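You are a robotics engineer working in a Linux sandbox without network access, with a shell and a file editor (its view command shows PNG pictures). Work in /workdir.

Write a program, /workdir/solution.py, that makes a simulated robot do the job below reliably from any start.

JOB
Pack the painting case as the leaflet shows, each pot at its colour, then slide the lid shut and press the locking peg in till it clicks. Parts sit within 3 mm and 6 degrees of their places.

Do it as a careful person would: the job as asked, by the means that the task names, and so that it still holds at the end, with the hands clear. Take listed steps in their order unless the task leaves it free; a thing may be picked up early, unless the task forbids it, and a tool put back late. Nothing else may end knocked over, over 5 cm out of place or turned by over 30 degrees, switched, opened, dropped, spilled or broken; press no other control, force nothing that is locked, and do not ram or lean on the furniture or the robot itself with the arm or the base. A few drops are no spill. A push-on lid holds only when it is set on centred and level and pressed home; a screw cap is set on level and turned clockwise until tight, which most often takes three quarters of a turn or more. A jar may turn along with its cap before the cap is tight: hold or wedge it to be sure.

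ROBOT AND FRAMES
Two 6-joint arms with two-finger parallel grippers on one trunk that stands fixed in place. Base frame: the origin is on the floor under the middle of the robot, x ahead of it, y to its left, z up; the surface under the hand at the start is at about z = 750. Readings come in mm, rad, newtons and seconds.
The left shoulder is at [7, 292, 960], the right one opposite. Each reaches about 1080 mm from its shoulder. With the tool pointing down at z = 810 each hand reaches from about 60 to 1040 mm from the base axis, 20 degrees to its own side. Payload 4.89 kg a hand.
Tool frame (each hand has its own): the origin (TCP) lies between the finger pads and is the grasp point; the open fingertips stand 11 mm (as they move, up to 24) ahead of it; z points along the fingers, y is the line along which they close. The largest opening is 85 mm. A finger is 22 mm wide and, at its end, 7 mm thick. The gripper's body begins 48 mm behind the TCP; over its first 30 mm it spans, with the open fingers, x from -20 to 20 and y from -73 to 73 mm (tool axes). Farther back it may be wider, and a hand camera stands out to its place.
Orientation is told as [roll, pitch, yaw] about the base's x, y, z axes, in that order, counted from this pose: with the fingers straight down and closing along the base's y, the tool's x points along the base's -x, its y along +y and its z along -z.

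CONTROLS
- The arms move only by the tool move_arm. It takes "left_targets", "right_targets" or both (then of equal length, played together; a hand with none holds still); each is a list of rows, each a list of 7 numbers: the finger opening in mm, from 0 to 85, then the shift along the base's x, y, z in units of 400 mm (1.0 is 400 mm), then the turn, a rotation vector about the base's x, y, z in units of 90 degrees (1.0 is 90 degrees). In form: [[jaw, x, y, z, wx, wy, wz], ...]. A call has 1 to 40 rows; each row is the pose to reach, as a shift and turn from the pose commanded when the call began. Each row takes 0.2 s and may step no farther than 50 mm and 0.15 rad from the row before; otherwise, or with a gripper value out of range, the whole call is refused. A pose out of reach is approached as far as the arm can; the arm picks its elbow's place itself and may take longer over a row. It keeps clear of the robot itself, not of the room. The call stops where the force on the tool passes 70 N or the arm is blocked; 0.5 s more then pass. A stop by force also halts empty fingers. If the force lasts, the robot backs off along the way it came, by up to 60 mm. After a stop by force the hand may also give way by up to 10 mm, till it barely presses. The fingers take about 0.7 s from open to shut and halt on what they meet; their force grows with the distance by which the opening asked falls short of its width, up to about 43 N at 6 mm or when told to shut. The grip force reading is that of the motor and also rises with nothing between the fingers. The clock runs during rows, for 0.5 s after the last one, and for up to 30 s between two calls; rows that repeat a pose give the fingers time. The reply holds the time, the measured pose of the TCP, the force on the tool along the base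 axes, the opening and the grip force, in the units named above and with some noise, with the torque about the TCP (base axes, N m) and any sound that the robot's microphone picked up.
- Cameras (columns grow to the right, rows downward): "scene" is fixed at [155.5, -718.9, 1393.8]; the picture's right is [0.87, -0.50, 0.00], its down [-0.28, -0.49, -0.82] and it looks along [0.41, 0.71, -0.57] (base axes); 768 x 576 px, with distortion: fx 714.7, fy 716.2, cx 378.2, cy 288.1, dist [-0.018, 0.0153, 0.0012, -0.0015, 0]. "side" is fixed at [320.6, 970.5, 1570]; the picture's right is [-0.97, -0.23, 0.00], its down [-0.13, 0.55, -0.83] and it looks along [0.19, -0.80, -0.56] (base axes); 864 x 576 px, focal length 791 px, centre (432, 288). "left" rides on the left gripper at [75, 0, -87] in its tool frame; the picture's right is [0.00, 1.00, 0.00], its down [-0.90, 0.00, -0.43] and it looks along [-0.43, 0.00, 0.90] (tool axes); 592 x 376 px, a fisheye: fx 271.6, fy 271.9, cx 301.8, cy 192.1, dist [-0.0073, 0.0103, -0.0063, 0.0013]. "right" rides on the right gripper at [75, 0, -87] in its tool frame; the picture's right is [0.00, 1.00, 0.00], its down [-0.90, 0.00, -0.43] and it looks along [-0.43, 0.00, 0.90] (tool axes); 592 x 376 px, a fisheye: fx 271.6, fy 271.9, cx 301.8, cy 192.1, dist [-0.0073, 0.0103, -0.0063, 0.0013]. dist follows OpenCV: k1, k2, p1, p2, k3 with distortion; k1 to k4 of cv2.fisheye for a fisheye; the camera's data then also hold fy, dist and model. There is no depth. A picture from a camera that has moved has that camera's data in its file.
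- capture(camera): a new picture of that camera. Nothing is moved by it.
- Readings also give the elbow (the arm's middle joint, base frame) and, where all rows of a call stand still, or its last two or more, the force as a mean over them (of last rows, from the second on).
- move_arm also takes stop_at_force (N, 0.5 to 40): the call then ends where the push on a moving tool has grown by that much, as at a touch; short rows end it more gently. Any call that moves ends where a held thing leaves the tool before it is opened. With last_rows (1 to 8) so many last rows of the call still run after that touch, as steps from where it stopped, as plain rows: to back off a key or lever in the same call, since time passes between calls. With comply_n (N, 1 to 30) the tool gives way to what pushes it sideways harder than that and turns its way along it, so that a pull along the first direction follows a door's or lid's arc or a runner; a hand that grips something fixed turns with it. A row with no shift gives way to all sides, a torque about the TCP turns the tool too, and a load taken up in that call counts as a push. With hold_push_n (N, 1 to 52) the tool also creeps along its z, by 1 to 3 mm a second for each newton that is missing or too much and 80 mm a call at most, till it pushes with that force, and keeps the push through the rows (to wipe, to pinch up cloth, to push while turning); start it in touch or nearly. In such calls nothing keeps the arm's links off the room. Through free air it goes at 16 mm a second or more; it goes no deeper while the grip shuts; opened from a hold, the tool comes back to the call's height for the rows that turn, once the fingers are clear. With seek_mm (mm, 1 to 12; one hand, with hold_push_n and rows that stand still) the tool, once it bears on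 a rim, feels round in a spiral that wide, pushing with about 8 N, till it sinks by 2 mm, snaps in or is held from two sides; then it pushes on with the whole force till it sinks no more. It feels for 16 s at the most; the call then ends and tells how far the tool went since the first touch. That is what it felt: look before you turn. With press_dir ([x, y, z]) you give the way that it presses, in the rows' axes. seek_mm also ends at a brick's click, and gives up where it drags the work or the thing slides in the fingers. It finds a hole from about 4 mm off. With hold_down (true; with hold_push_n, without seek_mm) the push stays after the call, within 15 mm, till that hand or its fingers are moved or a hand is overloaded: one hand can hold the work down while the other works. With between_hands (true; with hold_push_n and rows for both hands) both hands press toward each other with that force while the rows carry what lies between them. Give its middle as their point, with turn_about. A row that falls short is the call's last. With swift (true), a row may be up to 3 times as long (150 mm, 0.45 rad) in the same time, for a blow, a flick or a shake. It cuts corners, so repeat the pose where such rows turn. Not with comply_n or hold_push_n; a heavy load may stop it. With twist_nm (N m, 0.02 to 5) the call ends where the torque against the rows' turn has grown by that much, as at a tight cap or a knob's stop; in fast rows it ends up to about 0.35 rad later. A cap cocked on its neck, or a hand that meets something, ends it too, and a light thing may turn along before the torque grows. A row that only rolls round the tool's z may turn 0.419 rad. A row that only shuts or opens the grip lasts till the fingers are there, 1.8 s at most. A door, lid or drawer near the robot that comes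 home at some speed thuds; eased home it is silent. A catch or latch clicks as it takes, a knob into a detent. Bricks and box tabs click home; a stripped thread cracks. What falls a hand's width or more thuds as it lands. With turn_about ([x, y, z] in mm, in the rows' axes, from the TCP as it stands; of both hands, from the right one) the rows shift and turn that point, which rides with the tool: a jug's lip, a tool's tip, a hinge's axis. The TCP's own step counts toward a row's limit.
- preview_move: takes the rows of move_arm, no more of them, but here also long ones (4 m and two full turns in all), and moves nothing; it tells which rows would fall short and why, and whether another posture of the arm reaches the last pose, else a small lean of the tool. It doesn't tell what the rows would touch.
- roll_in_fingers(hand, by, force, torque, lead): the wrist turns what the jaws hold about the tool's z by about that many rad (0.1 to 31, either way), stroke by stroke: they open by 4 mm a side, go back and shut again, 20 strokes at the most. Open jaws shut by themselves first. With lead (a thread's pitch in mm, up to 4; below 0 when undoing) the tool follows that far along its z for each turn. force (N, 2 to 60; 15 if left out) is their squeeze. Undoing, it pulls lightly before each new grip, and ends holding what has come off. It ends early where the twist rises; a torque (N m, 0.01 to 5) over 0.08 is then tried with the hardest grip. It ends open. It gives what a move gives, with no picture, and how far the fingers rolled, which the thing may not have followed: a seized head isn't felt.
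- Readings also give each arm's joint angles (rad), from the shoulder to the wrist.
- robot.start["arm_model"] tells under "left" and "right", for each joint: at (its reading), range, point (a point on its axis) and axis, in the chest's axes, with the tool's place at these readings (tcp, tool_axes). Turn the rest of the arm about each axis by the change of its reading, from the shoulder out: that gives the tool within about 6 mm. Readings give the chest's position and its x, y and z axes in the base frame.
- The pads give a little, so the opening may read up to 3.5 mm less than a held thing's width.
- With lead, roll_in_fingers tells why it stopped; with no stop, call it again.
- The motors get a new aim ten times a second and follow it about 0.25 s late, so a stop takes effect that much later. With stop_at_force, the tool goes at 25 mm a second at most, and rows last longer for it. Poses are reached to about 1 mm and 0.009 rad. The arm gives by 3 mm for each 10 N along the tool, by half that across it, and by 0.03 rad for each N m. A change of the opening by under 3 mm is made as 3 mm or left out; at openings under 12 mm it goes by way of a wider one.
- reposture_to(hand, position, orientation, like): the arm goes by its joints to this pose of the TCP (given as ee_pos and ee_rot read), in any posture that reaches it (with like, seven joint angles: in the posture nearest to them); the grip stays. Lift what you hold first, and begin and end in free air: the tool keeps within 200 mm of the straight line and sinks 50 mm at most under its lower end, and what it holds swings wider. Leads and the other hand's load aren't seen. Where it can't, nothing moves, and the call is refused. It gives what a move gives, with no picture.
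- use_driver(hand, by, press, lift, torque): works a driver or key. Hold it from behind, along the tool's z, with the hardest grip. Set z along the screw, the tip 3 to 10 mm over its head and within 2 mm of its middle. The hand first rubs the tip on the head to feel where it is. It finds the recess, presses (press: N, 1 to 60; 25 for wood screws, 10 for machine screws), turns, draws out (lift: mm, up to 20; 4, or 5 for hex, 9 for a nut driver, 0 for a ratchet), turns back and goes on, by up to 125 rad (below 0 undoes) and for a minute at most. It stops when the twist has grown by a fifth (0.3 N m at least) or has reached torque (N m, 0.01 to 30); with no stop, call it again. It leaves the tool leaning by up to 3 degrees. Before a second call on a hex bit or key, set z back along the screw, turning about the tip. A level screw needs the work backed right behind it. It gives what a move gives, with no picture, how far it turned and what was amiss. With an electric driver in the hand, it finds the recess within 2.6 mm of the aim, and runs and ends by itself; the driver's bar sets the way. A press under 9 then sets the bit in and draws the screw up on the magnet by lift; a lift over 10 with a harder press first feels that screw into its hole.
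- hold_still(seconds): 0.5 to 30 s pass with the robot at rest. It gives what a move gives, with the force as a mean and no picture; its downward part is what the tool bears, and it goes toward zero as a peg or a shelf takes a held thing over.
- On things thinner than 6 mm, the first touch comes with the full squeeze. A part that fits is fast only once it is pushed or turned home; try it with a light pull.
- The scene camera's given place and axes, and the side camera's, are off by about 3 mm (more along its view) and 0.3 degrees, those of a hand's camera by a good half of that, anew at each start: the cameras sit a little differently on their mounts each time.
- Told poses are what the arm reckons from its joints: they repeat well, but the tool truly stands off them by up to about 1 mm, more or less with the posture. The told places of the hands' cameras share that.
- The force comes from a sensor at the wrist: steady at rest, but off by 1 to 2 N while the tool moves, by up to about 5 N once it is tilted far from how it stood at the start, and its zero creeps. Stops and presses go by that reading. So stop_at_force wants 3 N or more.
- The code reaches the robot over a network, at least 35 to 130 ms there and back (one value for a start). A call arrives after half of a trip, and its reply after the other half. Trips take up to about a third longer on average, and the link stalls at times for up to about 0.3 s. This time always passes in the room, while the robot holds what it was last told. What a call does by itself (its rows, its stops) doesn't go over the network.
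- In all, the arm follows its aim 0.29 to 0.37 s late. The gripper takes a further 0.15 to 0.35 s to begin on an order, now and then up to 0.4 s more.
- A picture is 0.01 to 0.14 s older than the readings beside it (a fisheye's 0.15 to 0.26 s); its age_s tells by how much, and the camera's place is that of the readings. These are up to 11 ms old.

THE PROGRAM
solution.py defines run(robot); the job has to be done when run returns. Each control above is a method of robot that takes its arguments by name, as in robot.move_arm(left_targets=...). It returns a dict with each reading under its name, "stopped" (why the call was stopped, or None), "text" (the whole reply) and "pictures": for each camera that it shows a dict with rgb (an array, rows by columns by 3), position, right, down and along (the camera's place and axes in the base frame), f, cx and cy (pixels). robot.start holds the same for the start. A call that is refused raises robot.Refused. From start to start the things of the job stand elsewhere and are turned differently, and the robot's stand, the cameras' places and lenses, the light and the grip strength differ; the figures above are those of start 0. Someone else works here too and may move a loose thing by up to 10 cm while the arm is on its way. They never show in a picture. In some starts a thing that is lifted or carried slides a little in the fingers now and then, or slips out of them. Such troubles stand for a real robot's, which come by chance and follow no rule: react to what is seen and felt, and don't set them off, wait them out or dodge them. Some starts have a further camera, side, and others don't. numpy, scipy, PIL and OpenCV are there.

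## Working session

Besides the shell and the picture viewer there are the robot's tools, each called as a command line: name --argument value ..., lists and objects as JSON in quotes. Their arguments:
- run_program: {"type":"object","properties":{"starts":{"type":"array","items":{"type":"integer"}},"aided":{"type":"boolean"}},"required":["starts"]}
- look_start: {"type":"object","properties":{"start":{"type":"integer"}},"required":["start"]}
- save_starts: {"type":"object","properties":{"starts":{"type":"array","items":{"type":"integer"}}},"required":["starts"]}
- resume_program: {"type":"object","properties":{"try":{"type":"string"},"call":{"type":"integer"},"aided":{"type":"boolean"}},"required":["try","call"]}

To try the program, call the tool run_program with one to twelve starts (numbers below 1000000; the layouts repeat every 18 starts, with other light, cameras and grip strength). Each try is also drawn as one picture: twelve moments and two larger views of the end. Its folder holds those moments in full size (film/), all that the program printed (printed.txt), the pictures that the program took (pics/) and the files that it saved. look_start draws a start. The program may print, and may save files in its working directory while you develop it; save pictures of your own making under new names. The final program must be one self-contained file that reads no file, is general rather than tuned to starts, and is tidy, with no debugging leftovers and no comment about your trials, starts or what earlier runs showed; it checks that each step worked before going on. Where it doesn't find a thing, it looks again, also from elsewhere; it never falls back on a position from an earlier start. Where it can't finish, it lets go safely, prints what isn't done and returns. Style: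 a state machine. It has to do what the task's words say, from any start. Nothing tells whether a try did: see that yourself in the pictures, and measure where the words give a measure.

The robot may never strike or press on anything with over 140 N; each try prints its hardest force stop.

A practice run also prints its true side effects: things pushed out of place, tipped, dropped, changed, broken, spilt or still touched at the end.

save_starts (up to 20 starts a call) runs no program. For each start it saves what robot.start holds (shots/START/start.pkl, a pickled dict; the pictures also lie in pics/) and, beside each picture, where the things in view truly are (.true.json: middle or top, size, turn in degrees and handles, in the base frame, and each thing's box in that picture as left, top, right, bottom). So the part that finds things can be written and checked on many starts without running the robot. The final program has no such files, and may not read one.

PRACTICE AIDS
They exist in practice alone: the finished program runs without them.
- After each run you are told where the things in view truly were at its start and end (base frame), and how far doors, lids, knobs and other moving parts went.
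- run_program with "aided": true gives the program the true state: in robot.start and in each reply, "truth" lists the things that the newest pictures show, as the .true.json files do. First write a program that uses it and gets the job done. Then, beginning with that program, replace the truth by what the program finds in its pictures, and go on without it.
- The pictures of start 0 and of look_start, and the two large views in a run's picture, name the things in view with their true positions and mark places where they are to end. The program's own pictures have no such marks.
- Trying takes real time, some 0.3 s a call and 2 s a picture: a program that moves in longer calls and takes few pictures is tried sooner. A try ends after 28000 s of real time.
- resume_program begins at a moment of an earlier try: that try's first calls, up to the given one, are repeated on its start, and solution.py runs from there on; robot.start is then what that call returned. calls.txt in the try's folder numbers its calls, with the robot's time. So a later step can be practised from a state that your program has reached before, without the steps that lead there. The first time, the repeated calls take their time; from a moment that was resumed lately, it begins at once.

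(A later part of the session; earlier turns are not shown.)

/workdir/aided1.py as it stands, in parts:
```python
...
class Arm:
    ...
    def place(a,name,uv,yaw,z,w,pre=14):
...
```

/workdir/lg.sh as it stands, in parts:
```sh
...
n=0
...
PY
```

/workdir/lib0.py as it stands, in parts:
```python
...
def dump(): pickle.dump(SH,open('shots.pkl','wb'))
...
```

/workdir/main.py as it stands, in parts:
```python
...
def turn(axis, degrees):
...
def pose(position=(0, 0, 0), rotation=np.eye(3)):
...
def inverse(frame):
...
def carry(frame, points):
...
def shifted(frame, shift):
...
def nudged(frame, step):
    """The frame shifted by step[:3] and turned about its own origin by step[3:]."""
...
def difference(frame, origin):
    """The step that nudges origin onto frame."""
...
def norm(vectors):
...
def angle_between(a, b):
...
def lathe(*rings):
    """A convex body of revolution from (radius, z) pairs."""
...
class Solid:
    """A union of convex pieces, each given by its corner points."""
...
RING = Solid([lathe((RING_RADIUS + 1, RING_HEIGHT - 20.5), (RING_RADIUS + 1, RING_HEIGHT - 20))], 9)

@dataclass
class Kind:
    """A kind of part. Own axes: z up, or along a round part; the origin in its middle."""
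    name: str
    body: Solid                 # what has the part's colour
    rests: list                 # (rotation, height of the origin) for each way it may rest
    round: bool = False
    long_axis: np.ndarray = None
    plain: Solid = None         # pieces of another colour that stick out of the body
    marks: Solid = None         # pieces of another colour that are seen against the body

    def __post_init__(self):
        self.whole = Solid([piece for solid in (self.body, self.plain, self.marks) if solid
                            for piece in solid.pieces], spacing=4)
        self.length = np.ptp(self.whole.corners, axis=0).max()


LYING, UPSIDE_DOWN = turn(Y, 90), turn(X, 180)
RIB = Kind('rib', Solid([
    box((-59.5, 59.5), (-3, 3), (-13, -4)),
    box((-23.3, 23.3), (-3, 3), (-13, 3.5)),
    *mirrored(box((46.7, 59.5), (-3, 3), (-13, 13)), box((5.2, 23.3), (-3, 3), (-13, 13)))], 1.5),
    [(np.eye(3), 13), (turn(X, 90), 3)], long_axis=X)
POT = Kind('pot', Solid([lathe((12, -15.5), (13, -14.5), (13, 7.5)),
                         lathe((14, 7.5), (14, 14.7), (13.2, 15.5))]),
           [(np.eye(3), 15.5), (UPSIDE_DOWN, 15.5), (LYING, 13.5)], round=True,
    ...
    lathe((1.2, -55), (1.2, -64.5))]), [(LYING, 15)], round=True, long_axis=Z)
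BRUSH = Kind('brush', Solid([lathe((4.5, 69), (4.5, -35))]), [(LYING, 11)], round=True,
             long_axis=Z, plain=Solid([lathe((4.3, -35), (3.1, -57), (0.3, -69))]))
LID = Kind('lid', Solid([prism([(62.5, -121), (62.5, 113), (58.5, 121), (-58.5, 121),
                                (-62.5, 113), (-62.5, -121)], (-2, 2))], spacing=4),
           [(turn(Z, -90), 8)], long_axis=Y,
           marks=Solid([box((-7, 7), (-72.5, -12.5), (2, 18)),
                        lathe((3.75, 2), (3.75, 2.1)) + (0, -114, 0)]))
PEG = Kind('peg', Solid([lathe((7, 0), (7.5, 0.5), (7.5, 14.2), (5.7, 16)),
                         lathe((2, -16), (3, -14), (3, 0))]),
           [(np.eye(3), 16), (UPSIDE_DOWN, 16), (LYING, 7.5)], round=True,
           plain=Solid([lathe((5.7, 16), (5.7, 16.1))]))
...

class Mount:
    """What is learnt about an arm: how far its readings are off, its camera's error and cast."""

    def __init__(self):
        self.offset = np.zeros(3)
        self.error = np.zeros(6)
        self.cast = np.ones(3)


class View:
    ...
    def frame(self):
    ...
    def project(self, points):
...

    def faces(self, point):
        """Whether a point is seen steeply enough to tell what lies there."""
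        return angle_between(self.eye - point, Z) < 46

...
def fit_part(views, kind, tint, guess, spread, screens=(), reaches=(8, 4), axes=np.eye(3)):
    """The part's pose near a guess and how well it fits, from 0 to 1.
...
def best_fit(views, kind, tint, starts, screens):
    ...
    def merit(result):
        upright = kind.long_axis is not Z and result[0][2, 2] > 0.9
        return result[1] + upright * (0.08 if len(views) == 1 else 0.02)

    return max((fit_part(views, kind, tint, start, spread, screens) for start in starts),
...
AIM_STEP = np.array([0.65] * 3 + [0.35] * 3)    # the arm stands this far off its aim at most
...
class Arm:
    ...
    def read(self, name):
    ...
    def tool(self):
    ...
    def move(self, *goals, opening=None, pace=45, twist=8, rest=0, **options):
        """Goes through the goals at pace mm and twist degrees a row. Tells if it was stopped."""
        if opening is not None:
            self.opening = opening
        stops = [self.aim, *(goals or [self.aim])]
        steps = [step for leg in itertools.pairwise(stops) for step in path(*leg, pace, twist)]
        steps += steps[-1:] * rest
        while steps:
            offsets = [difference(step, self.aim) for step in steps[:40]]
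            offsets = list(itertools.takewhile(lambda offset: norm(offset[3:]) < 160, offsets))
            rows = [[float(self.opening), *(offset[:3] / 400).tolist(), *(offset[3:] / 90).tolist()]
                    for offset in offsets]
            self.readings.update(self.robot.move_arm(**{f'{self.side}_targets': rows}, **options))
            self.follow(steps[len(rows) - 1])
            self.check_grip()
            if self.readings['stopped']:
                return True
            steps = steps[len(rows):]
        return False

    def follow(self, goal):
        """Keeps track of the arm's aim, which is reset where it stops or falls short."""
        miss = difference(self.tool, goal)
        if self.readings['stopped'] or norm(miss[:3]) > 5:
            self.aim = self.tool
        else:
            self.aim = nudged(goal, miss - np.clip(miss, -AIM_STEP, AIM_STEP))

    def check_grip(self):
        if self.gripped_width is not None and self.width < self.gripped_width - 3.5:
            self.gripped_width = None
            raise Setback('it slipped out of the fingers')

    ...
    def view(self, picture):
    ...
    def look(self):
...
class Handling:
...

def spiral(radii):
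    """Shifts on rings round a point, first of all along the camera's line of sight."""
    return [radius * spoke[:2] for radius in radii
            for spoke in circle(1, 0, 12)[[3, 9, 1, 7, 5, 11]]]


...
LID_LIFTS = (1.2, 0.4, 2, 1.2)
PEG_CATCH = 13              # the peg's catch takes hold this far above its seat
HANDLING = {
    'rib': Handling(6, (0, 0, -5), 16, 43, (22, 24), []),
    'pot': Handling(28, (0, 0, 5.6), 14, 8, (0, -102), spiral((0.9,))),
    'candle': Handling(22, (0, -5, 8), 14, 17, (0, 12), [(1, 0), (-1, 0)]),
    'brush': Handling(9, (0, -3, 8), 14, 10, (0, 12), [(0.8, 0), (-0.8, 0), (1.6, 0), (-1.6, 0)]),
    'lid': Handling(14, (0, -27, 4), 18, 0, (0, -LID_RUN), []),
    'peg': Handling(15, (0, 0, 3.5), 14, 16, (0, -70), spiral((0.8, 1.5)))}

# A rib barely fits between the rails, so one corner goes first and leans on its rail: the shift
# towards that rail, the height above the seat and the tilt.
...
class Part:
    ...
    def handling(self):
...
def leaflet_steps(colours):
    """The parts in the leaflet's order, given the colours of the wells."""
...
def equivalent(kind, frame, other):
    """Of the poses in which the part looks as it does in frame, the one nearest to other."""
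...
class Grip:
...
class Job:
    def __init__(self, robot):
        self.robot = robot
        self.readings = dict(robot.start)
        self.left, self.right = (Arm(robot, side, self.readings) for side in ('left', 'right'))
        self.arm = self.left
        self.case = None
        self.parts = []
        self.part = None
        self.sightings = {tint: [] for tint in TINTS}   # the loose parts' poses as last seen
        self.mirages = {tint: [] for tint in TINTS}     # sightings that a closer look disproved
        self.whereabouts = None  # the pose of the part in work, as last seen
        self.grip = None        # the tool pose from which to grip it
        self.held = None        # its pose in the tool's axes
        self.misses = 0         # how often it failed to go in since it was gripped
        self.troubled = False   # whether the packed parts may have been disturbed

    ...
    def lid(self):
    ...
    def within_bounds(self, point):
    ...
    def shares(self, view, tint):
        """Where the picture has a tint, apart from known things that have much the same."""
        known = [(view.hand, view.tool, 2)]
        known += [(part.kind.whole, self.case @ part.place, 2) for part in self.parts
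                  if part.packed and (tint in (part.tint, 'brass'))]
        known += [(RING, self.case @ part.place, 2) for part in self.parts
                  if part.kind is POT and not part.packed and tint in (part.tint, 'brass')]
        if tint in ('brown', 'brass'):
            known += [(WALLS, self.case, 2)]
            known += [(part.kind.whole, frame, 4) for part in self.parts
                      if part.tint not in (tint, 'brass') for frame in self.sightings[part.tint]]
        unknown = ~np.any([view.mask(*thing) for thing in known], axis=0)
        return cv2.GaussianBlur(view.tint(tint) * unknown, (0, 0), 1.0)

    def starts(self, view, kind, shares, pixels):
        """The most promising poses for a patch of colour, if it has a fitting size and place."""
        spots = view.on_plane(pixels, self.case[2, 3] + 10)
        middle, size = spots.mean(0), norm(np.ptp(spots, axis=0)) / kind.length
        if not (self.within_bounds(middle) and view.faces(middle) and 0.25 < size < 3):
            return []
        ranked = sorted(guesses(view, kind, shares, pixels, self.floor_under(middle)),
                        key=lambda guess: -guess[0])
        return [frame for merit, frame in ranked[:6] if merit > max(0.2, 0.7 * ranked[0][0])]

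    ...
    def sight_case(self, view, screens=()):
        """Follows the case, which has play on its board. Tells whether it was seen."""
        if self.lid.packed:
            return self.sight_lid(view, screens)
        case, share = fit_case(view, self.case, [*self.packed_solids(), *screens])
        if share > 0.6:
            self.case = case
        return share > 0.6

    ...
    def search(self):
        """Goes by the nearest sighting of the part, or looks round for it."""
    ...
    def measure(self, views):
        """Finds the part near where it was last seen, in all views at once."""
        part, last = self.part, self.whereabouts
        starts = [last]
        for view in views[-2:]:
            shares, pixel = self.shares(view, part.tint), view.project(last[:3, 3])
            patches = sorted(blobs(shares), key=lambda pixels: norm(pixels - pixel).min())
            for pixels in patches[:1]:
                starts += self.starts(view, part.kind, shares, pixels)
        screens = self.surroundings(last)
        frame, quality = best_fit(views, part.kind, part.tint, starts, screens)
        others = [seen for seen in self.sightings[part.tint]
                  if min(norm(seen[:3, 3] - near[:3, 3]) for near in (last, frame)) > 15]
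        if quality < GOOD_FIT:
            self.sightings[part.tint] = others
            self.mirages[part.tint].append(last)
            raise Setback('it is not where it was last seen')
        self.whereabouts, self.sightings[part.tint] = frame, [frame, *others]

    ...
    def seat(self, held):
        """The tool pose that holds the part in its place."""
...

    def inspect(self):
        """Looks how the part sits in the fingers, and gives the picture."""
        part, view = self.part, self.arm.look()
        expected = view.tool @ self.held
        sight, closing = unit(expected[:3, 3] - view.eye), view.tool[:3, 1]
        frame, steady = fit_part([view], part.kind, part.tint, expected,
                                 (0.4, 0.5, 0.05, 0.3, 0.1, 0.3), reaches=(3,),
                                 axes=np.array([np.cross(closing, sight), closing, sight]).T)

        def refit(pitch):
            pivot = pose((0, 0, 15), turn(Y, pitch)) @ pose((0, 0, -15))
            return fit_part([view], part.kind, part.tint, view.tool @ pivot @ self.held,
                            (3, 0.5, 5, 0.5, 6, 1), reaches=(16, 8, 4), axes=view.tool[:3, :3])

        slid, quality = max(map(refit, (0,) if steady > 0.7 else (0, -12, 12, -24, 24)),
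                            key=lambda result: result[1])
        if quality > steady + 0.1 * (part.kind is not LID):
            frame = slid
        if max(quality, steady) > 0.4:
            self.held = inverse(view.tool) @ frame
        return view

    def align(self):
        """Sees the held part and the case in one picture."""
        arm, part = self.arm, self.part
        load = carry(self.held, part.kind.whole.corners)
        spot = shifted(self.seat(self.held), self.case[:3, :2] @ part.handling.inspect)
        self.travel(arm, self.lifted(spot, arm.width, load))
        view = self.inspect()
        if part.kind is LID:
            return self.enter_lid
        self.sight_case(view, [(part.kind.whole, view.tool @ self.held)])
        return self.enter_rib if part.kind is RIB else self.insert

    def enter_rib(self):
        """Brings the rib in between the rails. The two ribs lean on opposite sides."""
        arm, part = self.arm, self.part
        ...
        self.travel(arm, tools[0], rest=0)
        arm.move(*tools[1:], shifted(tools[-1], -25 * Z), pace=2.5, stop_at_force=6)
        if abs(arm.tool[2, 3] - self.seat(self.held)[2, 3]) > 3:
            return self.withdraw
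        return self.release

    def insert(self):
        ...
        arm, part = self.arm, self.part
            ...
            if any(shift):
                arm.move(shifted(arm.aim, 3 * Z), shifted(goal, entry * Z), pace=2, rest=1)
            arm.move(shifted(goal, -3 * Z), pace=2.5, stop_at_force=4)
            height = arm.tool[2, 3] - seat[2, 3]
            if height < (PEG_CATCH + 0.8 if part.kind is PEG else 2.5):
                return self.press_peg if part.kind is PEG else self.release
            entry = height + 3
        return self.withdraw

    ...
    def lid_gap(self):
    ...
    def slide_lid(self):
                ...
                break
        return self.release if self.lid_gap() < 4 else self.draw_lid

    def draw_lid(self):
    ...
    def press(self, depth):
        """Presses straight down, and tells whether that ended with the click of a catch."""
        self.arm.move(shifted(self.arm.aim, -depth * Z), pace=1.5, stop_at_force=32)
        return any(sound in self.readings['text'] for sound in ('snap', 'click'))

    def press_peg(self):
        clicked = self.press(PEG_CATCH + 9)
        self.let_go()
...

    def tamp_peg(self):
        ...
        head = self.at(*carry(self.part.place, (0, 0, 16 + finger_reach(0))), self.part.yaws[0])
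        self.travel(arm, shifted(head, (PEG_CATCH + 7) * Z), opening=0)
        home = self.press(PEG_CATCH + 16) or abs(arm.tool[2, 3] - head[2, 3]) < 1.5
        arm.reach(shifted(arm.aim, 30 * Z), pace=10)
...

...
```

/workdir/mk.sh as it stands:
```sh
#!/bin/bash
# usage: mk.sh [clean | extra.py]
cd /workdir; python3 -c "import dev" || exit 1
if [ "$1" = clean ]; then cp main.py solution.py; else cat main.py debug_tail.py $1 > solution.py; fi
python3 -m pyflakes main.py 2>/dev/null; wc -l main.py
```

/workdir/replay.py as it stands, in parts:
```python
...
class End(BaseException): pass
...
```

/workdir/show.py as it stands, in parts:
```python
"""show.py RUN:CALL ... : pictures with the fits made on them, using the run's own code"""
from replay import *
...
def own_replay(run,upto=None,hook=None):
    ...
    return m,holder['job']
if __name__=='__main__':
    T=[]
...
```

View /workdir/a.png

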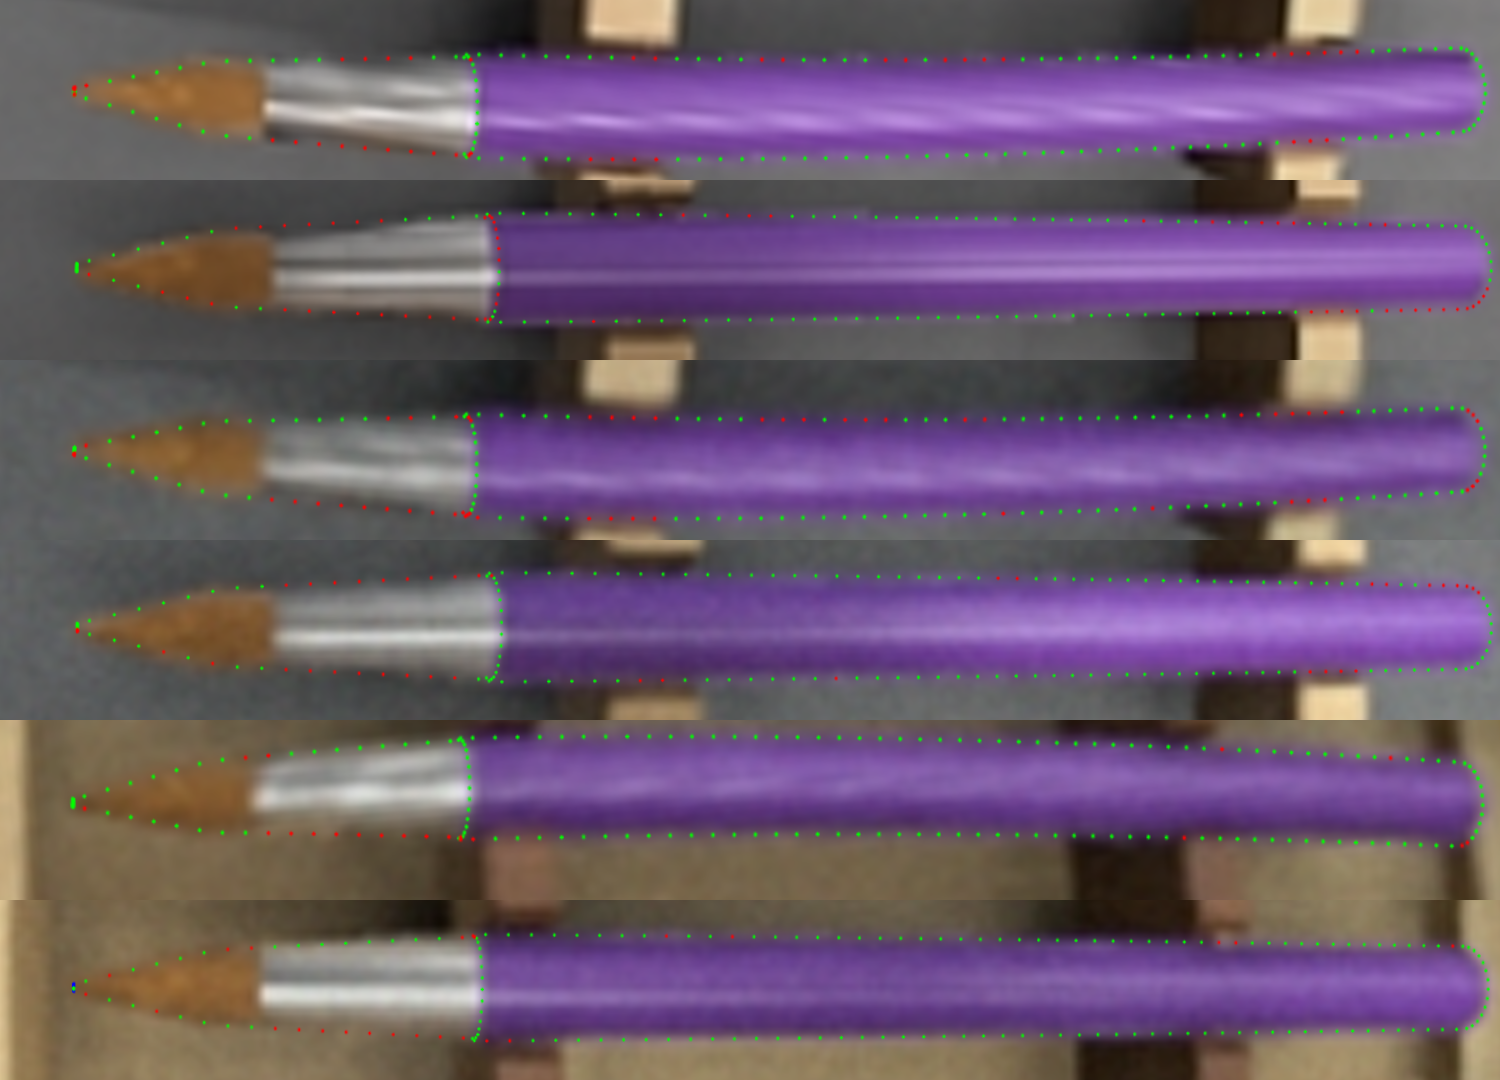

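```bash
cd /workdir && cat > ed.py <<'E'
def sub(path, old, new, count=1):
    path='/workdir/src/'+[f for f in __import__('os').listdir('/workdir/src') if f.startswith(path+'_')][0] if len(path)==1 else path
    s=open(path).read(); assert s.count(old)>=1, (path, old); open(path,'w').write(s.replace(old,new,count))
def between(path, a, b, new):
    path='/workdir/src/'+[f for f in __import__('os').listdir('/workdir/src') if f.startswith(path+'_')][0]
    s=open(path).read(); i=s.index(a); j=s.index(b,i); open(path,'w').write(s[:i]+new+s[j:])
E
python3 - <<'E'
from ed import *
between('b',"BRUSH = Kind(","LID = Kind(","""BRUSH = Kind('brush', Solid([lathe((3.6, 69), (4.5, 68), (4.5, -35))]), [(LYING, 11)], round=True,
             long_axis=Z, plain=Solid([lathe((4.15, -35), (2.6, -53)),
                                       lathe((2.6, -53), (2.9, -57), (0.2, -69))]))
""")
sub('h',"'brush': Handling(9, (0, -3, 8)","'brush': Handling(9, (0, -6, 8)")
between('h',"def spiral(","LID_RUN","")
sub('h',"spiral((0.9,)))","AROUND)")
sub('h',"spiral((0.8, 1.5)))}","[*AROUND, (0, 1.8), (0, 2.7)])}")
sub('h',"PEG_CATCH = 13              # the peg's catch takes hold this far above its seat\n","""PEG_CATCH = 10              # the peg's tip is well in the wall's hole this far above its seat
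AROUND = [(0, 0.9), (0, -0.9), (0.8, 0.5), (-0.8, 0.5), (0.8, -0.5), (-0.8, -0.5)]
""")
sub('f',"""        upright = kind.long_axis is not Z and result[0][2, 2] > 0.9
        return result[1] + upright * (0.08 if len(views) == 1 else 0.02)
""","""        frame, quality = result
        rise = 0 if kind.long_axis is Z else frame[2, 2]
        doubt = 1 if len(views) == 1 else 0.25
        return quality + doubt * (0.06 * (rise > 0.9) - 0.14 * (rise < -0.9))
""")
sub('g',"""            self.follow(steps[len(rows) - 1])
""","""            if goals:
                self.follow(steps[len(rows) - 1])
""")
between('g',"    def follow(","    def check_grip",'''    def follow(self, goal):
        """Keeps track of the arm's aim, which is reset where it stops or falls short."""
        miss = difference(self.tool, goal)
        if not self.readings['stopped'] and norm(self.read('force')) > 4:
            self.aim = goal
        elif self.readings['stopped'] or norm(miss[:3]) > 5:
            self.aim = self.tool
        else:
            self.aim = nudged(goal, miss - np.clip(miss, -AIM_STEP, AIM_STEP))

''')
sub('i',"""                  if part.packed and (tint in (part.tint, 'brass'))]""","""                  if part.packed and part.kind is not LID and tint in (part.tint, 'brass')]""")
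sub('i',"""        known += [(RING,""","""        if self.lid.packed:
            known = [known[0], (LID.marks, self.case @ self.lid.place, 2)]
        known += [(RING,""")
sub('i',"""has a fitting size and place.\"\"\"""","""has a fitting size and place.\"\"\"""")
sub('i',"if not (self.within_bounds(middle) and view.faces(middle) and 0.25 < size < 3):","if not (self.within_bounds(middle) and view.faces(middle, limit) and 0.25 < size < 3):")
sub('i',"def starts(self, view, kind, shares, pixels):","def starts(self, view, kind, shares, pixels, limit=STEEP):")
sub('i',"starts += self.starts(view, part.kind, shares, pixels)","starts += self.starts(view, part.kind, shares, pixels, limit=65)")
sub('i',"        starts = [last]\n","        starts = [last, last @ pose(rotation=UPSIDE_DOWN)]\n")
sub('c',"""    def faces(self, point):
        \"\"\"Whether a point is seen steeply enough to tell what lies there.\"\"\"
        return angle_between(self.eye - point, Z) < 46""","""    def faces(self, point, limit=STEEP):
        \"\"\"Whether a point is seen steeply enough to tell what lies there.\"\"\"
        return angle_between(self.eye - point, Z) < limit""")
sub('c',"\n\nclass Mount:","\nSTEEP = 46                  # the largest angle from the vertical at which parts are looked for\n\n\nclass Mount:")
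sub('i',"""                arm.move(shifted(arm.aim, 3 * Z), shifted(goal, entry * Z), pace=2, rest=1)""","""                arm.move(shifted(arm.aim, 2 * Z), shifted(goal, entry * Z), pace=2, rest=1)""")
sub('i',"entry = height + 3","entry = height + 2")
sub('i',"(PEG_CATCH + 0.8 if","(PEG_CATCH if")
sub('i',"""        return self.release if self.lid_gap() < 4 else self.draw_lid
""","""        if self.lid_gap() > 4:
            return self.draw_lid
        # The hand gives way after a stop and takes the lid along, so it leans on once more.
        self.arm.move(shifted(self.arm.aim, 3.5 * self.case[:3, 1]), pace=1, rest=2)
        return self.release
""")
sub('i',"pace=1.5, stop_at_force=32)","pace=1.5, stop_at_force=26)")
sub('i',"clicked = self.press(PEG_CATCH + 9)","clicked = self.press(PEG_CATCH + 6)")
sub('i',"self.press(PEG_CATCH + 16)","self.press(PEG_CATCH + 19)")
E
cat > mkresume.py <<'E'
"""mkresume.py RUN STATE [nth=-1] [part name] : adds the job's state at that moment to resume.py; prints the call to resume from"""
from show import *
import base64,zlib,json,os
def snapshot(job):
    A=lambda a:dict(mount=dict(a.mount.__dict__),opening=a.opening,gripped_width=a.gripped_width,aim=a.aim)
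    rd={k:v for k,v in job.readings.items() if k not in('pictures','truth','arm_model')}
    return pickle.loads(pickle.dumps(dict(arms=[A(job.left),A(job.right)],side=job.arm.side,case=job.case,parts=[(p.tint,p.packed,p.setbacks) for p in job.parts],part=job.parts.index(job.part),
      plain={k:getattr(job,k) for k in('sightings','whereabouts','held','misses','troubled')},grip=job.grip and dict(job.grip.__dict__),readings=rd)))
if __name__=='__main__':
    table=pickle.load(open('resume.pkl','rb')) if os.path.exists('resume.pkl') and '+' in sys.argv else []
    for spec in sys.argv[1:]:
        if spec=='+': continue
        run,state,*rest=spec.split(':'); part=rest[0] if rest else ''; nth=int(rest[1]) if len(rest)>1 else 0; snaps=[]
        def hook(m,job):
            f=getattr(job,state)
            def w():
                if part in job.part.name:
                    snaps.append((len(job.robot.calls),snapshot(job)))
                    if len(snaps)>nth: raise End()
                return f()
            setattr(job,state,w)
        own_replay(run,None,hook); n,s=snaps[nth]; s['state']=state; table.append(s); print(run,'call',n)
    pickle.dump(table,open('resume.pkl','wb'))
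    open('resume.py','w').write(f'''
def _prepare(job):
    import base64, zlib
    table = _pk.loads(zlib.decompress(base64.b64decode({base64.b64encode(zlib.compress(pickle.dumps(table)))!r})))
    now = job.robot.start
    s = min(table, key=lambda s: abs(s['readings']['clock'] - now['clock']) + sum(norm(np.subtract(s['readings'][k], now.get(k, s['readings'][k]))) for k in ('left_ee_pos', 'right_ee_pos')))
    job.readings.update(s['readings']); job.case = s['case']; job.parts = leaflet_steps([t for t, _, _ in s['parts'][2:6]]); job.part = job.parts[s['part']]
    for p, (t, packed, setbacks) in zip(job.parts, s['parts']): p.packed, p.setbacks = packed, setbacks
    for a, d in zip((job.left, job.right), s['arms']): a.mount.__dict__.update(d.pop('mount')); a.__dict__.update(d)
    job.arm = getattr(job, s['side']); job.__dict__.update(s['plain']); job.grip = s['grip'] and Grip(**s['grip']); job.state_name = ''
    job.find_case = lambda: getattr(job, s['state'])
    if '_inject' in globals(): _inject(job)
''')
E
python3 mkresume.py 012_start20:slide_lid 012_start21:slide_lid 012_start24:slide_lid 012_start28:slide_lid && ./mk.sh resume.py; sed -n '176,180p' runs/012_start28/calls.txt
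```

```text
012_start20 call 178
012_start21 call 233
012_start24 call 204
012_start28 call 176
1601 main.py
176 324.6 s move_arm
177 328.3 s move_arm
178 332.2 s move_arm
179 335.7 s move_arm
180 337.5 s move_arm
```

resume_program --try "012_start28" --call 176 --aided true

```text
start 28: the program ran to its end; ended at 386 s after 33 calls; force stops 0; side effects: none; picture: runs/013_start28/film.png
truly, at the start (base frame, mm): notched rib middle [580.0, 125.0, 772.0], turned -90.0 degrees; notched rib middle [580.0, 175.0, 772.0], turned -90.0 degrees; blank candle middle [397.0, 179.0, 778.0], turned 0.0 degrees; blank candle middle [449.0, 179.0, 778.0], turned 0.0 degrees; kit brush middle [636.0, -314.0, 777.0], turned -180.0 degrees; red paint pot middle [492.0, -302.0, 774.0], turned -77.0 degrees; green paint pot middle [558.0, -274.0, 774.0], turned 88.0 degrees; blue paint pot middle [555.0, -369.0, 774.0], turned 92.0 degrees; yellow paint pot middle [500.0, -255.0, 774.0], turned -90.0 degrees; sliding lid middle [420.0, -83.0, 777.0], turned -90.0 degrees; locking peg middle [352.0, -265.0, 775.0], turned -161.0 degrees; painting case middle [565.0, -69.0, 783.0], turned -90.0 degrees; case kit board middle [520.0, -65.0, 764.0], turned -90.0 degrees; case leaflet middle [813.0, -95.0, 883.0], turned -86.0 degrees
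truly, at the end (base frame, mm): notched rib middle [565.0, -135.0, 777.0], turned -90.0 degrees; notched rib middle [565.0, -69.0, 777.0], turned -90.0 degrees; blank candle middle [530.0, -105.0, 784.0], turned -180.0 degrees; blank candle middle [600.0, -105.0, 784.0], turned 0.0 degrees; kit brush middle [564.0, -104.0, 785.0], turned -180.0 degrees; red paint pot middle [588.0, 29.0, 779.0], turned -78.0 degrees; green paint pot middle [588.0, -5.0, 779.0], turned 88.0 degrees; blue paint pot middle [541.0, 29.0, 779.0], turned 92.0 degrees; yellow paint pot middle [541.0, -5.0, 779.0], turned -90.0 degrees; sliding lid middle [564.0, -71.0, 808.0], turned -90.0 degrees; locking peg middle [564.0, -184.0, 802.0], turned -165.0 degrees; painting case middle [564.0, -67.0, 783.0], turned -90.0 degrees; case kit board middle [520.0, -64.0, 764.0], turned -90.0 degrees; tea towel middle [771.0, 550.0, 753.0], its own corners [[885.0, 717.0, 751.0], [881.0, 715.0, 753.0], [882.0, 709.0, 754.0], [882.0, 704.0, 756.0]], 26% lying open
33 The case is packed, shut and locked.
calls 33 cpu 1
```

```bash
cd /workdir && ./lg.sh 013_start28 2 30 | grep -v capture | cut -c1-120
```

```text
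 #2 331.9 r15 p[0.5 -80.3 70.7] r[-0.1 -0.8 90.1] F[1.1, -0.6, -1.8] w14.0 sf5
 #3 335.1 r12 p[0.1 -29.1 70.1] r[-0.1 -0.6 90.1] F[0.6, 1.0, -1.3] w14.0 sf5 STOP12 the force on
 #4 337.0 r6 p[0.3 -28.1 70.5] r[0. -0.6 90.1] F[-0.8, -6.6, 0.5] w14.0
> release lid
 #5 339.2 r1 p[0.4 -28.2 70.2] r[-0.1 -0.6 90.1] F[0.6, 0.1, 0.2] w22.4
 #6 340.6 r3 p[0.3 -25.7 105.7] r[-0.1 -0.6 90.1] F[0.3, 0.9, -0.2] w22.4
> check lid
 #7 342.4 r5 p[-0.0 -60.6 100.6] r[0. -0.2 89.9] F[0.3, 0.5, 0.9] w85.2
 fit pink 0.77 [0.39 2.55 -0.] [0. 0. -0.02]
> note_packed lid truth [0.25 -2.8 48.33] -90.0 0
> choose lid
> search peg
> locate peg
 #9 347.5 r20 p[-136.1 -179.7 122.9] r[-1.2 0.1 -66.8] F[0.6, 0.0, 0.6] w85.2
 #10 349.7 r7 p[-156.6 -197.6 124.9] r[-0.9 -0.1 -89.7] F[0.4, 0.3, 0.2] w85.2
 best brass 1 4 0.76 [-212.87 -198.08 14.72] z[0. -0.02 1.] x[1. -0.06 -0.]
 #12 351.9 r6 p[-212.7 -199.1 91.2] r[-0.2 1.2 -89.7] F[0.2, 0.4, 0.5] w29.2
 best brass 2 6 0.78 [-212.21 -197.25 17.01] z[0.01 -0.02 1.] x[0.98 0.17 -0.]
> grasp peg
 #14 355.4 r11 p[-212.4 -198. 44.8] r[-0.2 1.2 -89.7] F[0.0, -0.2, 0.4] w29.2 sf5
 #15 356.8 r1 p[-212.4 -198. 44.9] r[-0.2 1.2 -89.7] F[0.6, -0.1, 0.7] w15.2
> align peg
 #16 358.8 r6 p[-212.7 -197.9 111.6] r[-0.2 1.2 -89.7] F[0.6, 0.4, -0.4] w15.2
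 #17 362.1 r13 p[-0.4 -188.7 110.7] r[0.0 0.4 -90.3] F[0.1, 0.7, 0.2] w15.2
 fit brass 0.76 [0.29 -0.39 -0.] [-0.34 -0. 0.23]
 fit brass 0.86 [-0.96 -0.47 2.] [-1.23 0.42 0.]
 fit pink 0.75 [-0.99 -0.45 0.] [-0. 0. 0.17]
> insert peg
 #19 363.3 r1 p[0.6 -188.2 113.0] r[0.0 0.4 -90.3] F[0.2, 0.5, -0.9] w15.2
 #20 364.8 r4 p[1.8 -116.1 92.5] r[-1.0 -0.3 -89.8] F[0.6, 0.3, -0.3] w15.2
 #21 366.9 r10 p[2.0 -116.2 83.1] r[-1.0 -0.3 -89.8] F[1.1, 0.2, 1.0] w14.8 sf4 STOP7
 #22 368.2 r3 p[0.8 -115.9 85.0] r[-1.2 -0.3 -89.8] F[-0.1, -0.5, -0.2] w14.8
 #23 369.6 r7 p[1.7 -115.9 83.5] r[-1.0 -0.3 -89.8] F[1.5, -0.3, 0.8] w15.2 sf4 STOP3
 #24 370.9 r3 p[0.4 -117.5 85.2] r[-1.4 0. -90.3] F[1.9, 0.1, -0.3] w15.2
 #25 372.4 r7 p[1.3 -117.2 82.7] r[-1.3 0.1 -90.3] F[2.3, 1.1, 1.9] w15.2 sf4 STOP4
> press_peg peg
 #26 375.4 r11 p[1.9 -117.1 70.8] r[-1.0 0.1 -90.3] F[2.8, 1.2, 9.1] w14.8 sf26 ['heard: snap']
 #27 377.2 r1 p[1.9 -117.1 70.8] r[-1.0 0.2 -90.3] F[0.0, -0.1, 0.1] w22.8
 #28 378.5 r3 p[0.7 -117.7 101.3] r[-1.6 0. -90.3] F[0.7, -0.1, -0.5] w22.8
> check peg
 #29 380.3 r5 p[-0.2 -102.4 99.5] r[-0.1 -0.2 -89.8] F[0.3, 0.0, 0.0] w85.2
 fit pink 0.8 [0.88 -1.13 0.] [-0. 0. -0.57]
 fit brass 0.87 [0.74 1.22 -0.02] [0.1 0.01 0.25]
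> note_packed peg truth [0.33 -115.22 42.32] -165.0 0
> choose peg
> finish
```

```bash
cd /workdir && cat > st.py <<'E'
"""statistics of a batch"""
import sys,glob,re,numpy as np
np.set_printoptions(precision=1,suppress=True,linewidth=170)
for d in sorted(sum([glob.glob(f'/workdir/runs/{a}*') for a in sys.argv[1:]],[])):
    try: L=open(d+'/log.txt').read().split('\n')
    except: continue
    out=[];part=None;probes={};odd=[];state=''
    for i,l in enumerate(L):
        if l.startswith('> '):
            w=l.split(); state=w[1]; part=' '.join(w[2:4]).replace(' truth','').split(' [')[0]
        m=re.search(r'#(\d+).*TRUEHELD \[(.*?)\] tilt (\d+) est \[(.*?)\]',l)
        if m:
            t,e=(np.array(m.group(k).split(),float) for k in (2,4)); dd=t-e; tilt=int(m.group(3))
            if 'lid' in part: dd[2]+=8
            if np.abs(dd).max()>2.8 or min(tilt,abs(tilt-90))>2: odd.append(f'#{m.group(1)} {part} {dd} tilt{tilt}')
        if state=='insert' and 'stop_at_force' in l: probes[part]=probes.get(part,0)+1
        if state in('withdraw','tamp_peg','draw_lid','set_down','put_back') and l.startswith('> '): out.append(state+':'+part)
    print(d.split('/')[-1],'probes',{k:v for k,v in probes.items() if v>1+(k=='candle')},out or '','ODD',odd)
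E
python3 st.py 012
```

```text
012_start20 probes {}  ODD []
012_start21 probes {'green pot': 3, 'peg': 2} ['set_down:green pot', 'set_down:green pot'] ODD ['#47 rib [1.1 0.7 3.7] tilt0', '#115 green pot [ 0.9 -0.1  3.3] tilt33', '#139 green pot [0.4 0.5 1.4] tilt62']
012_start24 probes {'blue pot': 3, 'red pot': 9, 'green pot': 3} ['withdraw:red pot'] ODD []
012_start25 probes {}  ODD ['#173 lid [-0.6 -0.8  7.3] tilt3']
012_start26 probes {}  ODD []
012_start27 probes {'peg': 2}  ODD []
012_start28 probes {} ['tamp_peg:peg'] ODD []
012_start30 probes {}  ODD ['#168 brush [1.8 0.2 2.9] tilt92']
```

```bash
cd /workdir && ./lg.sh 012_start24 60 112 | grep -v "^>\|w8[45]" | cut -c1-100 | grep -v "r4 p\|r3 p\|r1 p"; grep calib runs/012_start24/log.txt; ./lg.sh 012_start25 171 176 | cut -c1-100;  ./lg.sh 012_start21 43 50 | cut -c1-100
```

```text
 #60 112.1 r10 p[36.9 -347.5 46.6] r[-0.8 0. 90.0] F[-0.2, -0.2, 0.2] w42.0 sf5
 #62 116.1 r5 p[35.9 -347.6 101.3] r[-0.2 -0.2 90.0] F[-0.5, -0.1, -0.1] w27.6
 #63 120.4 r18 p[-24.2 -6.4 101.5] r[0.2 -0.2 90.0] F[-0.2, -0.2, 0.1] w27.6
 #64 capture right TRUEHELD [-1.4 0.4 31.6] tilt 1 est [-0.3 -0. 30.0]
 fit blue 0.76 [0.18 0.4 0.] [-0.12 0. 0.08]
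 fit blue 0.81 [-1.26 0.45 2.23] [-0.14 0.67 -0.02]
 case 0.99 [0.13 0.19 0.05 -0.09]
 #65 122.7 r7 p[-23.5 95.9 63.] r[-0.1 -0.1 90.0] F[-0.2, 0.0, 0.2] w27.6
 #66 124.0 r6 p[-23.3 95.7 58.3] r[-0.2 -0.1 89.9] F[0.0, -1.2, 0.5] w27.6 sf4 STOP4
 #68 126.8 r6 p[-22.9 96.2 58.9] r[-0.2 -0.1 89.9] F[0.3, -1.1, 0.6] w27.6 sf4 STOP4
 #70 130.3 r6 p[-23.9 95.2 51.7] r[-0.2 -0.1 90.0] F[-0.1, 0.1, 0.6] w27.6 sf4 STOP6
 #74 capture right
 case 1.0 [-0.42 -0.01 0. -0.04]
 fit blue 0.75 [0.25 0.05 -0.03] [0.06 0.02 0.04]
 #76 capture right TRUE [-20.7 -251.0 13.9] yaw 4.0 tilt 0
 best red 1 3 0.84 [-20.92 -250.77 13.92] z[0.01 -0. 1.] x[1. 0.05 -0.01]
 #77 140.5 r6 p[-20.9 -250.2 88.] r[0.9 0. 89.9] F[-0.1, -0.1, 0.4] w42.4
 #78 capture right TRUE [-20.7 -251.0 13.9] yaw 4.0 tilt 0
 best red 2 6 0.84 [-21.06 -250.48 13.38] z[0. -0. 1.] x[0.99 0.11 -0.]
 #79 143.9 r11 p[-21.2 -250.7 42.5] r[0.4 -0.1 89.9] F[-0.2, 0.3, 0.0] w42.4 sf5
 #81 147.0 r5 p[-21.7 -250.5 100.7] r[0.6 0. 89.9] F[-0.4, 0.5, -0.2] w27.6
 #82 150.6 r14 p[24.5 -5.9 100.5] r[0.2 0.2 89.7] F[-0.6, 0.0, 0.2] w27.6
 #83 capture right TRUEHELD [-0.1 -0.0 28.6] tilt 0 est [-0.3 0. 29.1]
 fit red 0.73 [-0.19 0.25 -0.] [0.22 0.02 -0.14]
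 fit red 0.76 [0.53 0.28 -0.97] [0.54 0.99 0.03]
 case 1.0 [0.65 0.21 -0.03 0.01]
 #84 152.9 r7 p[24.3 95.6 61.6] r[0.2 0.2 89.7] F[-0.6, 0.1, 0.1] w27.6
 #85 154.6 r6 p[24.6 96.4 54.6] r[0.2 0.2 89.7] F[-0.5, 0.6, 0.7] w27.6 sf4 STOP6
 #87 157.5 r5 p[24.8 96.1 54.3] r[0.5 -0.2 89.7] F[-1.0, 0.5, -0.2] w27.6 sf4 STOP4
 #89 160.3 r5 p[24.4 94.6 55.4] r[0.2 0.1 89.7] F[-0.2, 0.2, 0.5] w27.6 sf4 STOP4
 #91 163.1 r5 p[25.7 95.9 55.2] r[0.2 0.1 89.7] F[-1.0, 0.3, 1.4] w27.6 sf4 STOP4
 #92 164.9 r5 p[23.8 94.4 58.4] r[0. -0.4 89.7] F[-0.5, 0.0, -0.5] w27.6
 #93 166.1 r5 p[23.9 94.5 55.5] r[0. -0.4 89.7] F[-0.2, 0.7, 0.7] w27.6 sf4 STOP4
 #95 169.3 r5 p[23.8 96.1 54.1] r[0.2 0.1 89.7] F[-0.2, 0.7, 0.2] w27.6 sf4 STOP5
 #97 172.0 r5 p[25.4 94.6 55.4] r[0.2 0.1 89.7] F[-0.1, 0.6, 1.1] w27.6 sf4 STOP3
 #99 174.8 r2 p[25.2 94.6 100.4] r[0.2 0.1 89.7] F[-0.4, -0.1, 0.0] w27.6
 #100 177.3 r9 p[23.8 -5.9 100.6] r[0.4 -0.2 89.7] F[-0.1, 0.5, 0.1] w27.6
 #101 capture right TRUEHELD [0.4 -0.1 27.7] tilt 0 est [-0.4 0.2 29.0]
 fit red 0.76 [0.22 0.33 -0.] [0.13 0.02 -0.08]
 fit red 0.81 [0.4 0.35 -0.] [0.37 1.59 -0.]
 case 1.0 [-0.43 -0.57 -0.25 -0.04]
 #102 179.6 r7 p[24.5 95.5 61.6] r[0.5 -0.2 89.7] F[-0.3, 0.0, 0.4] w27.6
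 #103 181.2 r6 p[24.9 96.0 53.9] r[0.5 -0.2 89.7] F[-0.3, 0.5, 0.1] w27.6 sf4 STOP6
 #105 184.8 r5 p[24.8 96.1 47.8] r[0.4 -0.2 89.7] F[-0.4, 0.1, 1.1] w27.6 sf4 STOP5
 #109 capture right
 case 1.0 [-0.27 0.06 0.13 -0.01]
 fit red 0.77 [0.4 -0.95 -0.02] [-0.01 0.03 0.06]
 #111 capture right TRUE [-77.7 -202. 14.0] yaw -22.0 tilt 0
 best yellow 1 3 0.81 [-77.69 -202.69 16.11] z[0.02 -0.02 1.] x[0.99 -0.13 -0.02]
 #112 203.1 r6 p[-77. -203.9 90.8] r[0.8 -1.3 89.9] F[0.3, 0.1, 0.1] w42.4
> calibrate  
    calib 1.0 [ 514.63 -119.84  760.06] [ 0.54 -0.38  1.57  0.05 -0.08  0.27]
    calib 1.0 [ 514.05 -118.69  758.57] [-0.11  1.09 -1.06 -0.02 -0.19  0.  ]
 #171 295.5 r5 p[-143.3 -40.6 86.5] r[0.2 -0.2 90.1] F[-0.1, 0.9, -2.2] w14.0
 #172 299.2 r15 p[0.2 -266.0 86.1] r[0. -0.1 90.3] F[-0.1, 0.7, -1.2] w14.0
 #173 capture right TRUEHELD [-27.0 -0.8 27.6] tilt 3 est [-26.4 0. 28.3]
 fit pink 0.4 [0.26 1.56 0.] [-0. -0.12 0.07]
 fit pink 0.67 [0.34 1.64 6.73] [-0.14 2.72 0.06]
 fit pink 0.67 [2.55 1.64 12.51] [-0.15 14.72 0.04]
 fit pink 0.67 [-3.01 1.64 1.54] [-0.13 -9.27 0.07]
 fit pink 0.67 [3.5 1.64 18.61] [-0.15 26.71 0.02]
 fit pink 0.67 [-7.38 1.64 -2.83] [-0.13 -21.27 0.09]
> enter_lid lid
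 #174 308.6 r2 p[1.9 -267.8 82.0] r[-0.1 -2.9 90.3] F[-0.3, 0.7, -1.7] w14.0
 #175 310.1 r3 p[1.2 -266.9 76.2] r[-0.1 -2.4 90.3] F[0.4, -0.3, 0.2] w14.0 sf6
 #176 313.2 r12 p[1.4 -220.2 76.0] r[-0.2 -2.0 90.1] F[-0.1, -0.1, -1.7] w14.0 sf4
> slide_lid lid
 #43 79.8 l11 p[13.4 244.9 29.7] r[0.1 -0.2 -0.2] F[-0.5, -0.2, 0.4] w22.3 sf5
 #44 81.4 l1 p[13.4 244.9 29.7] r[0.1 -0.2 -0.2] F[-0.6, -0.1, 0.3] w6.0
> align rib
 #45 83.1 l5 p[13.0 244.7 86.8] r[0.1 -0.2 -0.2] F[0.2, 0.0, 0.1] w6.0
 #46 86.5 l13 p[20.2 23.0 87.1] r[-0.1 0.1 0.1] F[-0.5, -0.2, 0.2] w6.0
 #47 capture left TRUEHELD [0.6 0.7 23.1] tilt 0 est [-0.4 -0. 19.3]
 fit brown 0.76 [0.2 -0.4 -0.] [0.15 0. -0.13]
 fit brown 0.72 [0.83 -0.38 5.07] [0.21 6.1 -0.04]
 case 1.0 [-0.3 0.06 -0.12 -0.01]
> enter_rib rib
 #48 88.1 l3 p[-1.7 -0.3 86.8] r[0.2 -3.7 0.1] F[-0.2, -0.1, 0.3] w6.0
 #49 93.9 l25 p[-2.3 -1.0 38.0] r[0.4 0. 0.1] F[0.1, 0.2, 1.5] w6.0 sf6 STOP25
> release rib
 #50 95.2 l1 p[-2.3 -1.0 38.0] r[0.4 0. 0.1] F[0.3, 0.2, 0.6] w13.9
```

```bash
cd /workdir && python3 - <<'E'
from ed import *
between('h',"@dataclass\nclass Handling","# A rib barely",'''@dataclass
class Handling:
    width: float            # between the fingers
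    tip: tuple              # the fingertips in the part's axes (a rod's: above and along it)
    spare: float = 14       # by how much the fingers open wider on their way down
    inspect: tuple = (0, 12)    # from its place to where it is seen against a plain ground
    depth: float = 0        # from the first possible touch down to the seat
    push: float = 4         # with which it is set in
    caught: float = 0       # it is in its place's hold once it is this near to the seat
    search: tuple = ()      # shifts in the case's axes to try when it lands beside its place


LID_RUN = 237               # from where the lid's nose is laid between the rails till it is shut
LID_LIFTS = (1.2, 0.4, 2, 1.2)
AROUND = ((0, 0.9), (0, -0.9), (0.8, 0.5), (-0.8, 0.5), (0.8, -0.5), (-0.8, -0.5))
HANDLING = {
    'rib': Handling(6, (0, 0, -5), spare=16, inspect=(22, 24), push=6, caught=12),
    'pot': Handling(28, (0, 0, 5.6), inspect=(0, -102), depth=8, push=9, caught=4, search=AROUND),
    'candle': Handling(22, (0, -5, 8), depth=17, caught=9, search=((1, 0), (-1, 0))),
    'brush': Handling(9, (0, -6, 8), depth=10, caught=6.5, search=((1, 0), (-1, 0))),
    'lid': Handling(14, (0, -27, 4), spare=18, inspect=(0, -LID_RUN)),
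    'peg': Handling(15, (0, 0, 3.5), inspect=(0, -70), depth=16, push=7, caught=9.5,
                    search=(*AROUND, (0, 1.8), (0, 2.7)))}

''')
between('i',"    def inspect(","    def align",'''    def inspect(self):
        """Looks how the part sits in the fingers, and gives the picture."""
        part, view = self.part, self.arm.look()

        def fit(pitch, spread, reaches):
            pivot = pose((0, 0, 15), turn(Y, pitch)) @ pose((0, 0, -15))
            return fit_part([view], part.kind, part.tint, view.tool @ pivot @ self.held, spread,
                            reaches=reaches, axes=view.tool[:3, :3])

        frame, steady = fit(0, (0.1, 0.5, 0.05, 0.03, 0.05, 0.2), (3,))
        slid, quality = max((fit(pitch, (0.5, 0.5, 6, 0.1, 5, 0.3), (16, 8, 4))
                             for pitch in ((0,) if steady > 0.7 else (0, -12, 12, -24, 24))),
                            key=lambda result: result[1])
        before, after = (view.project(carry(equivalent(part.kind, option, frame),
                                            part.kind.whole.corners)) for option in (frame, slid))
        if part.kind is LID or (quality > steady + 0.08 and norm(after - before).max() > 2.5):
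            frame = slid
        if max(quality, steady) > 0.4:
            self.held = inverse(view.tool) @ frame
        return view

''')
sub('i',"""pace=2.5, stop_at_force=6)
        if abs(arm.tool[2, 3] - self.seat(self.held)[2, 3]) > 3:
            return self.withdraw
        return self.release
""","""pace=2.5,
                 stop_at_force=part.handling.push)
        height = arm.tool[2, 3] - self.seat(self.held)[2, 3]
        return self.release if height < part.handling.caught else self.withdraw
""")
sub('i',"arm.move(shifted(goal, -3 * Z), pace=2.5, stop_at_force=4)","arm.move(shifted(goal, -4 * Z), pace=2.5, stop_at_force=part.handling.push)")
sub('i',"(PEG_CATCH if part.kind is PEG else 2.5)","part.handling.caught")
sub('i',"self.press(PEG_CATCH + 6)","self.press(17)")
sub('i',"shifted(head, (PEG_CATCH + 7) * Z)","shifted(head, 17 * Z)")
sub('i',"self.press(PEG_CATCH + 19)","self.press(28)")
E
./mk.sh
```

```text
1602 main.py
```

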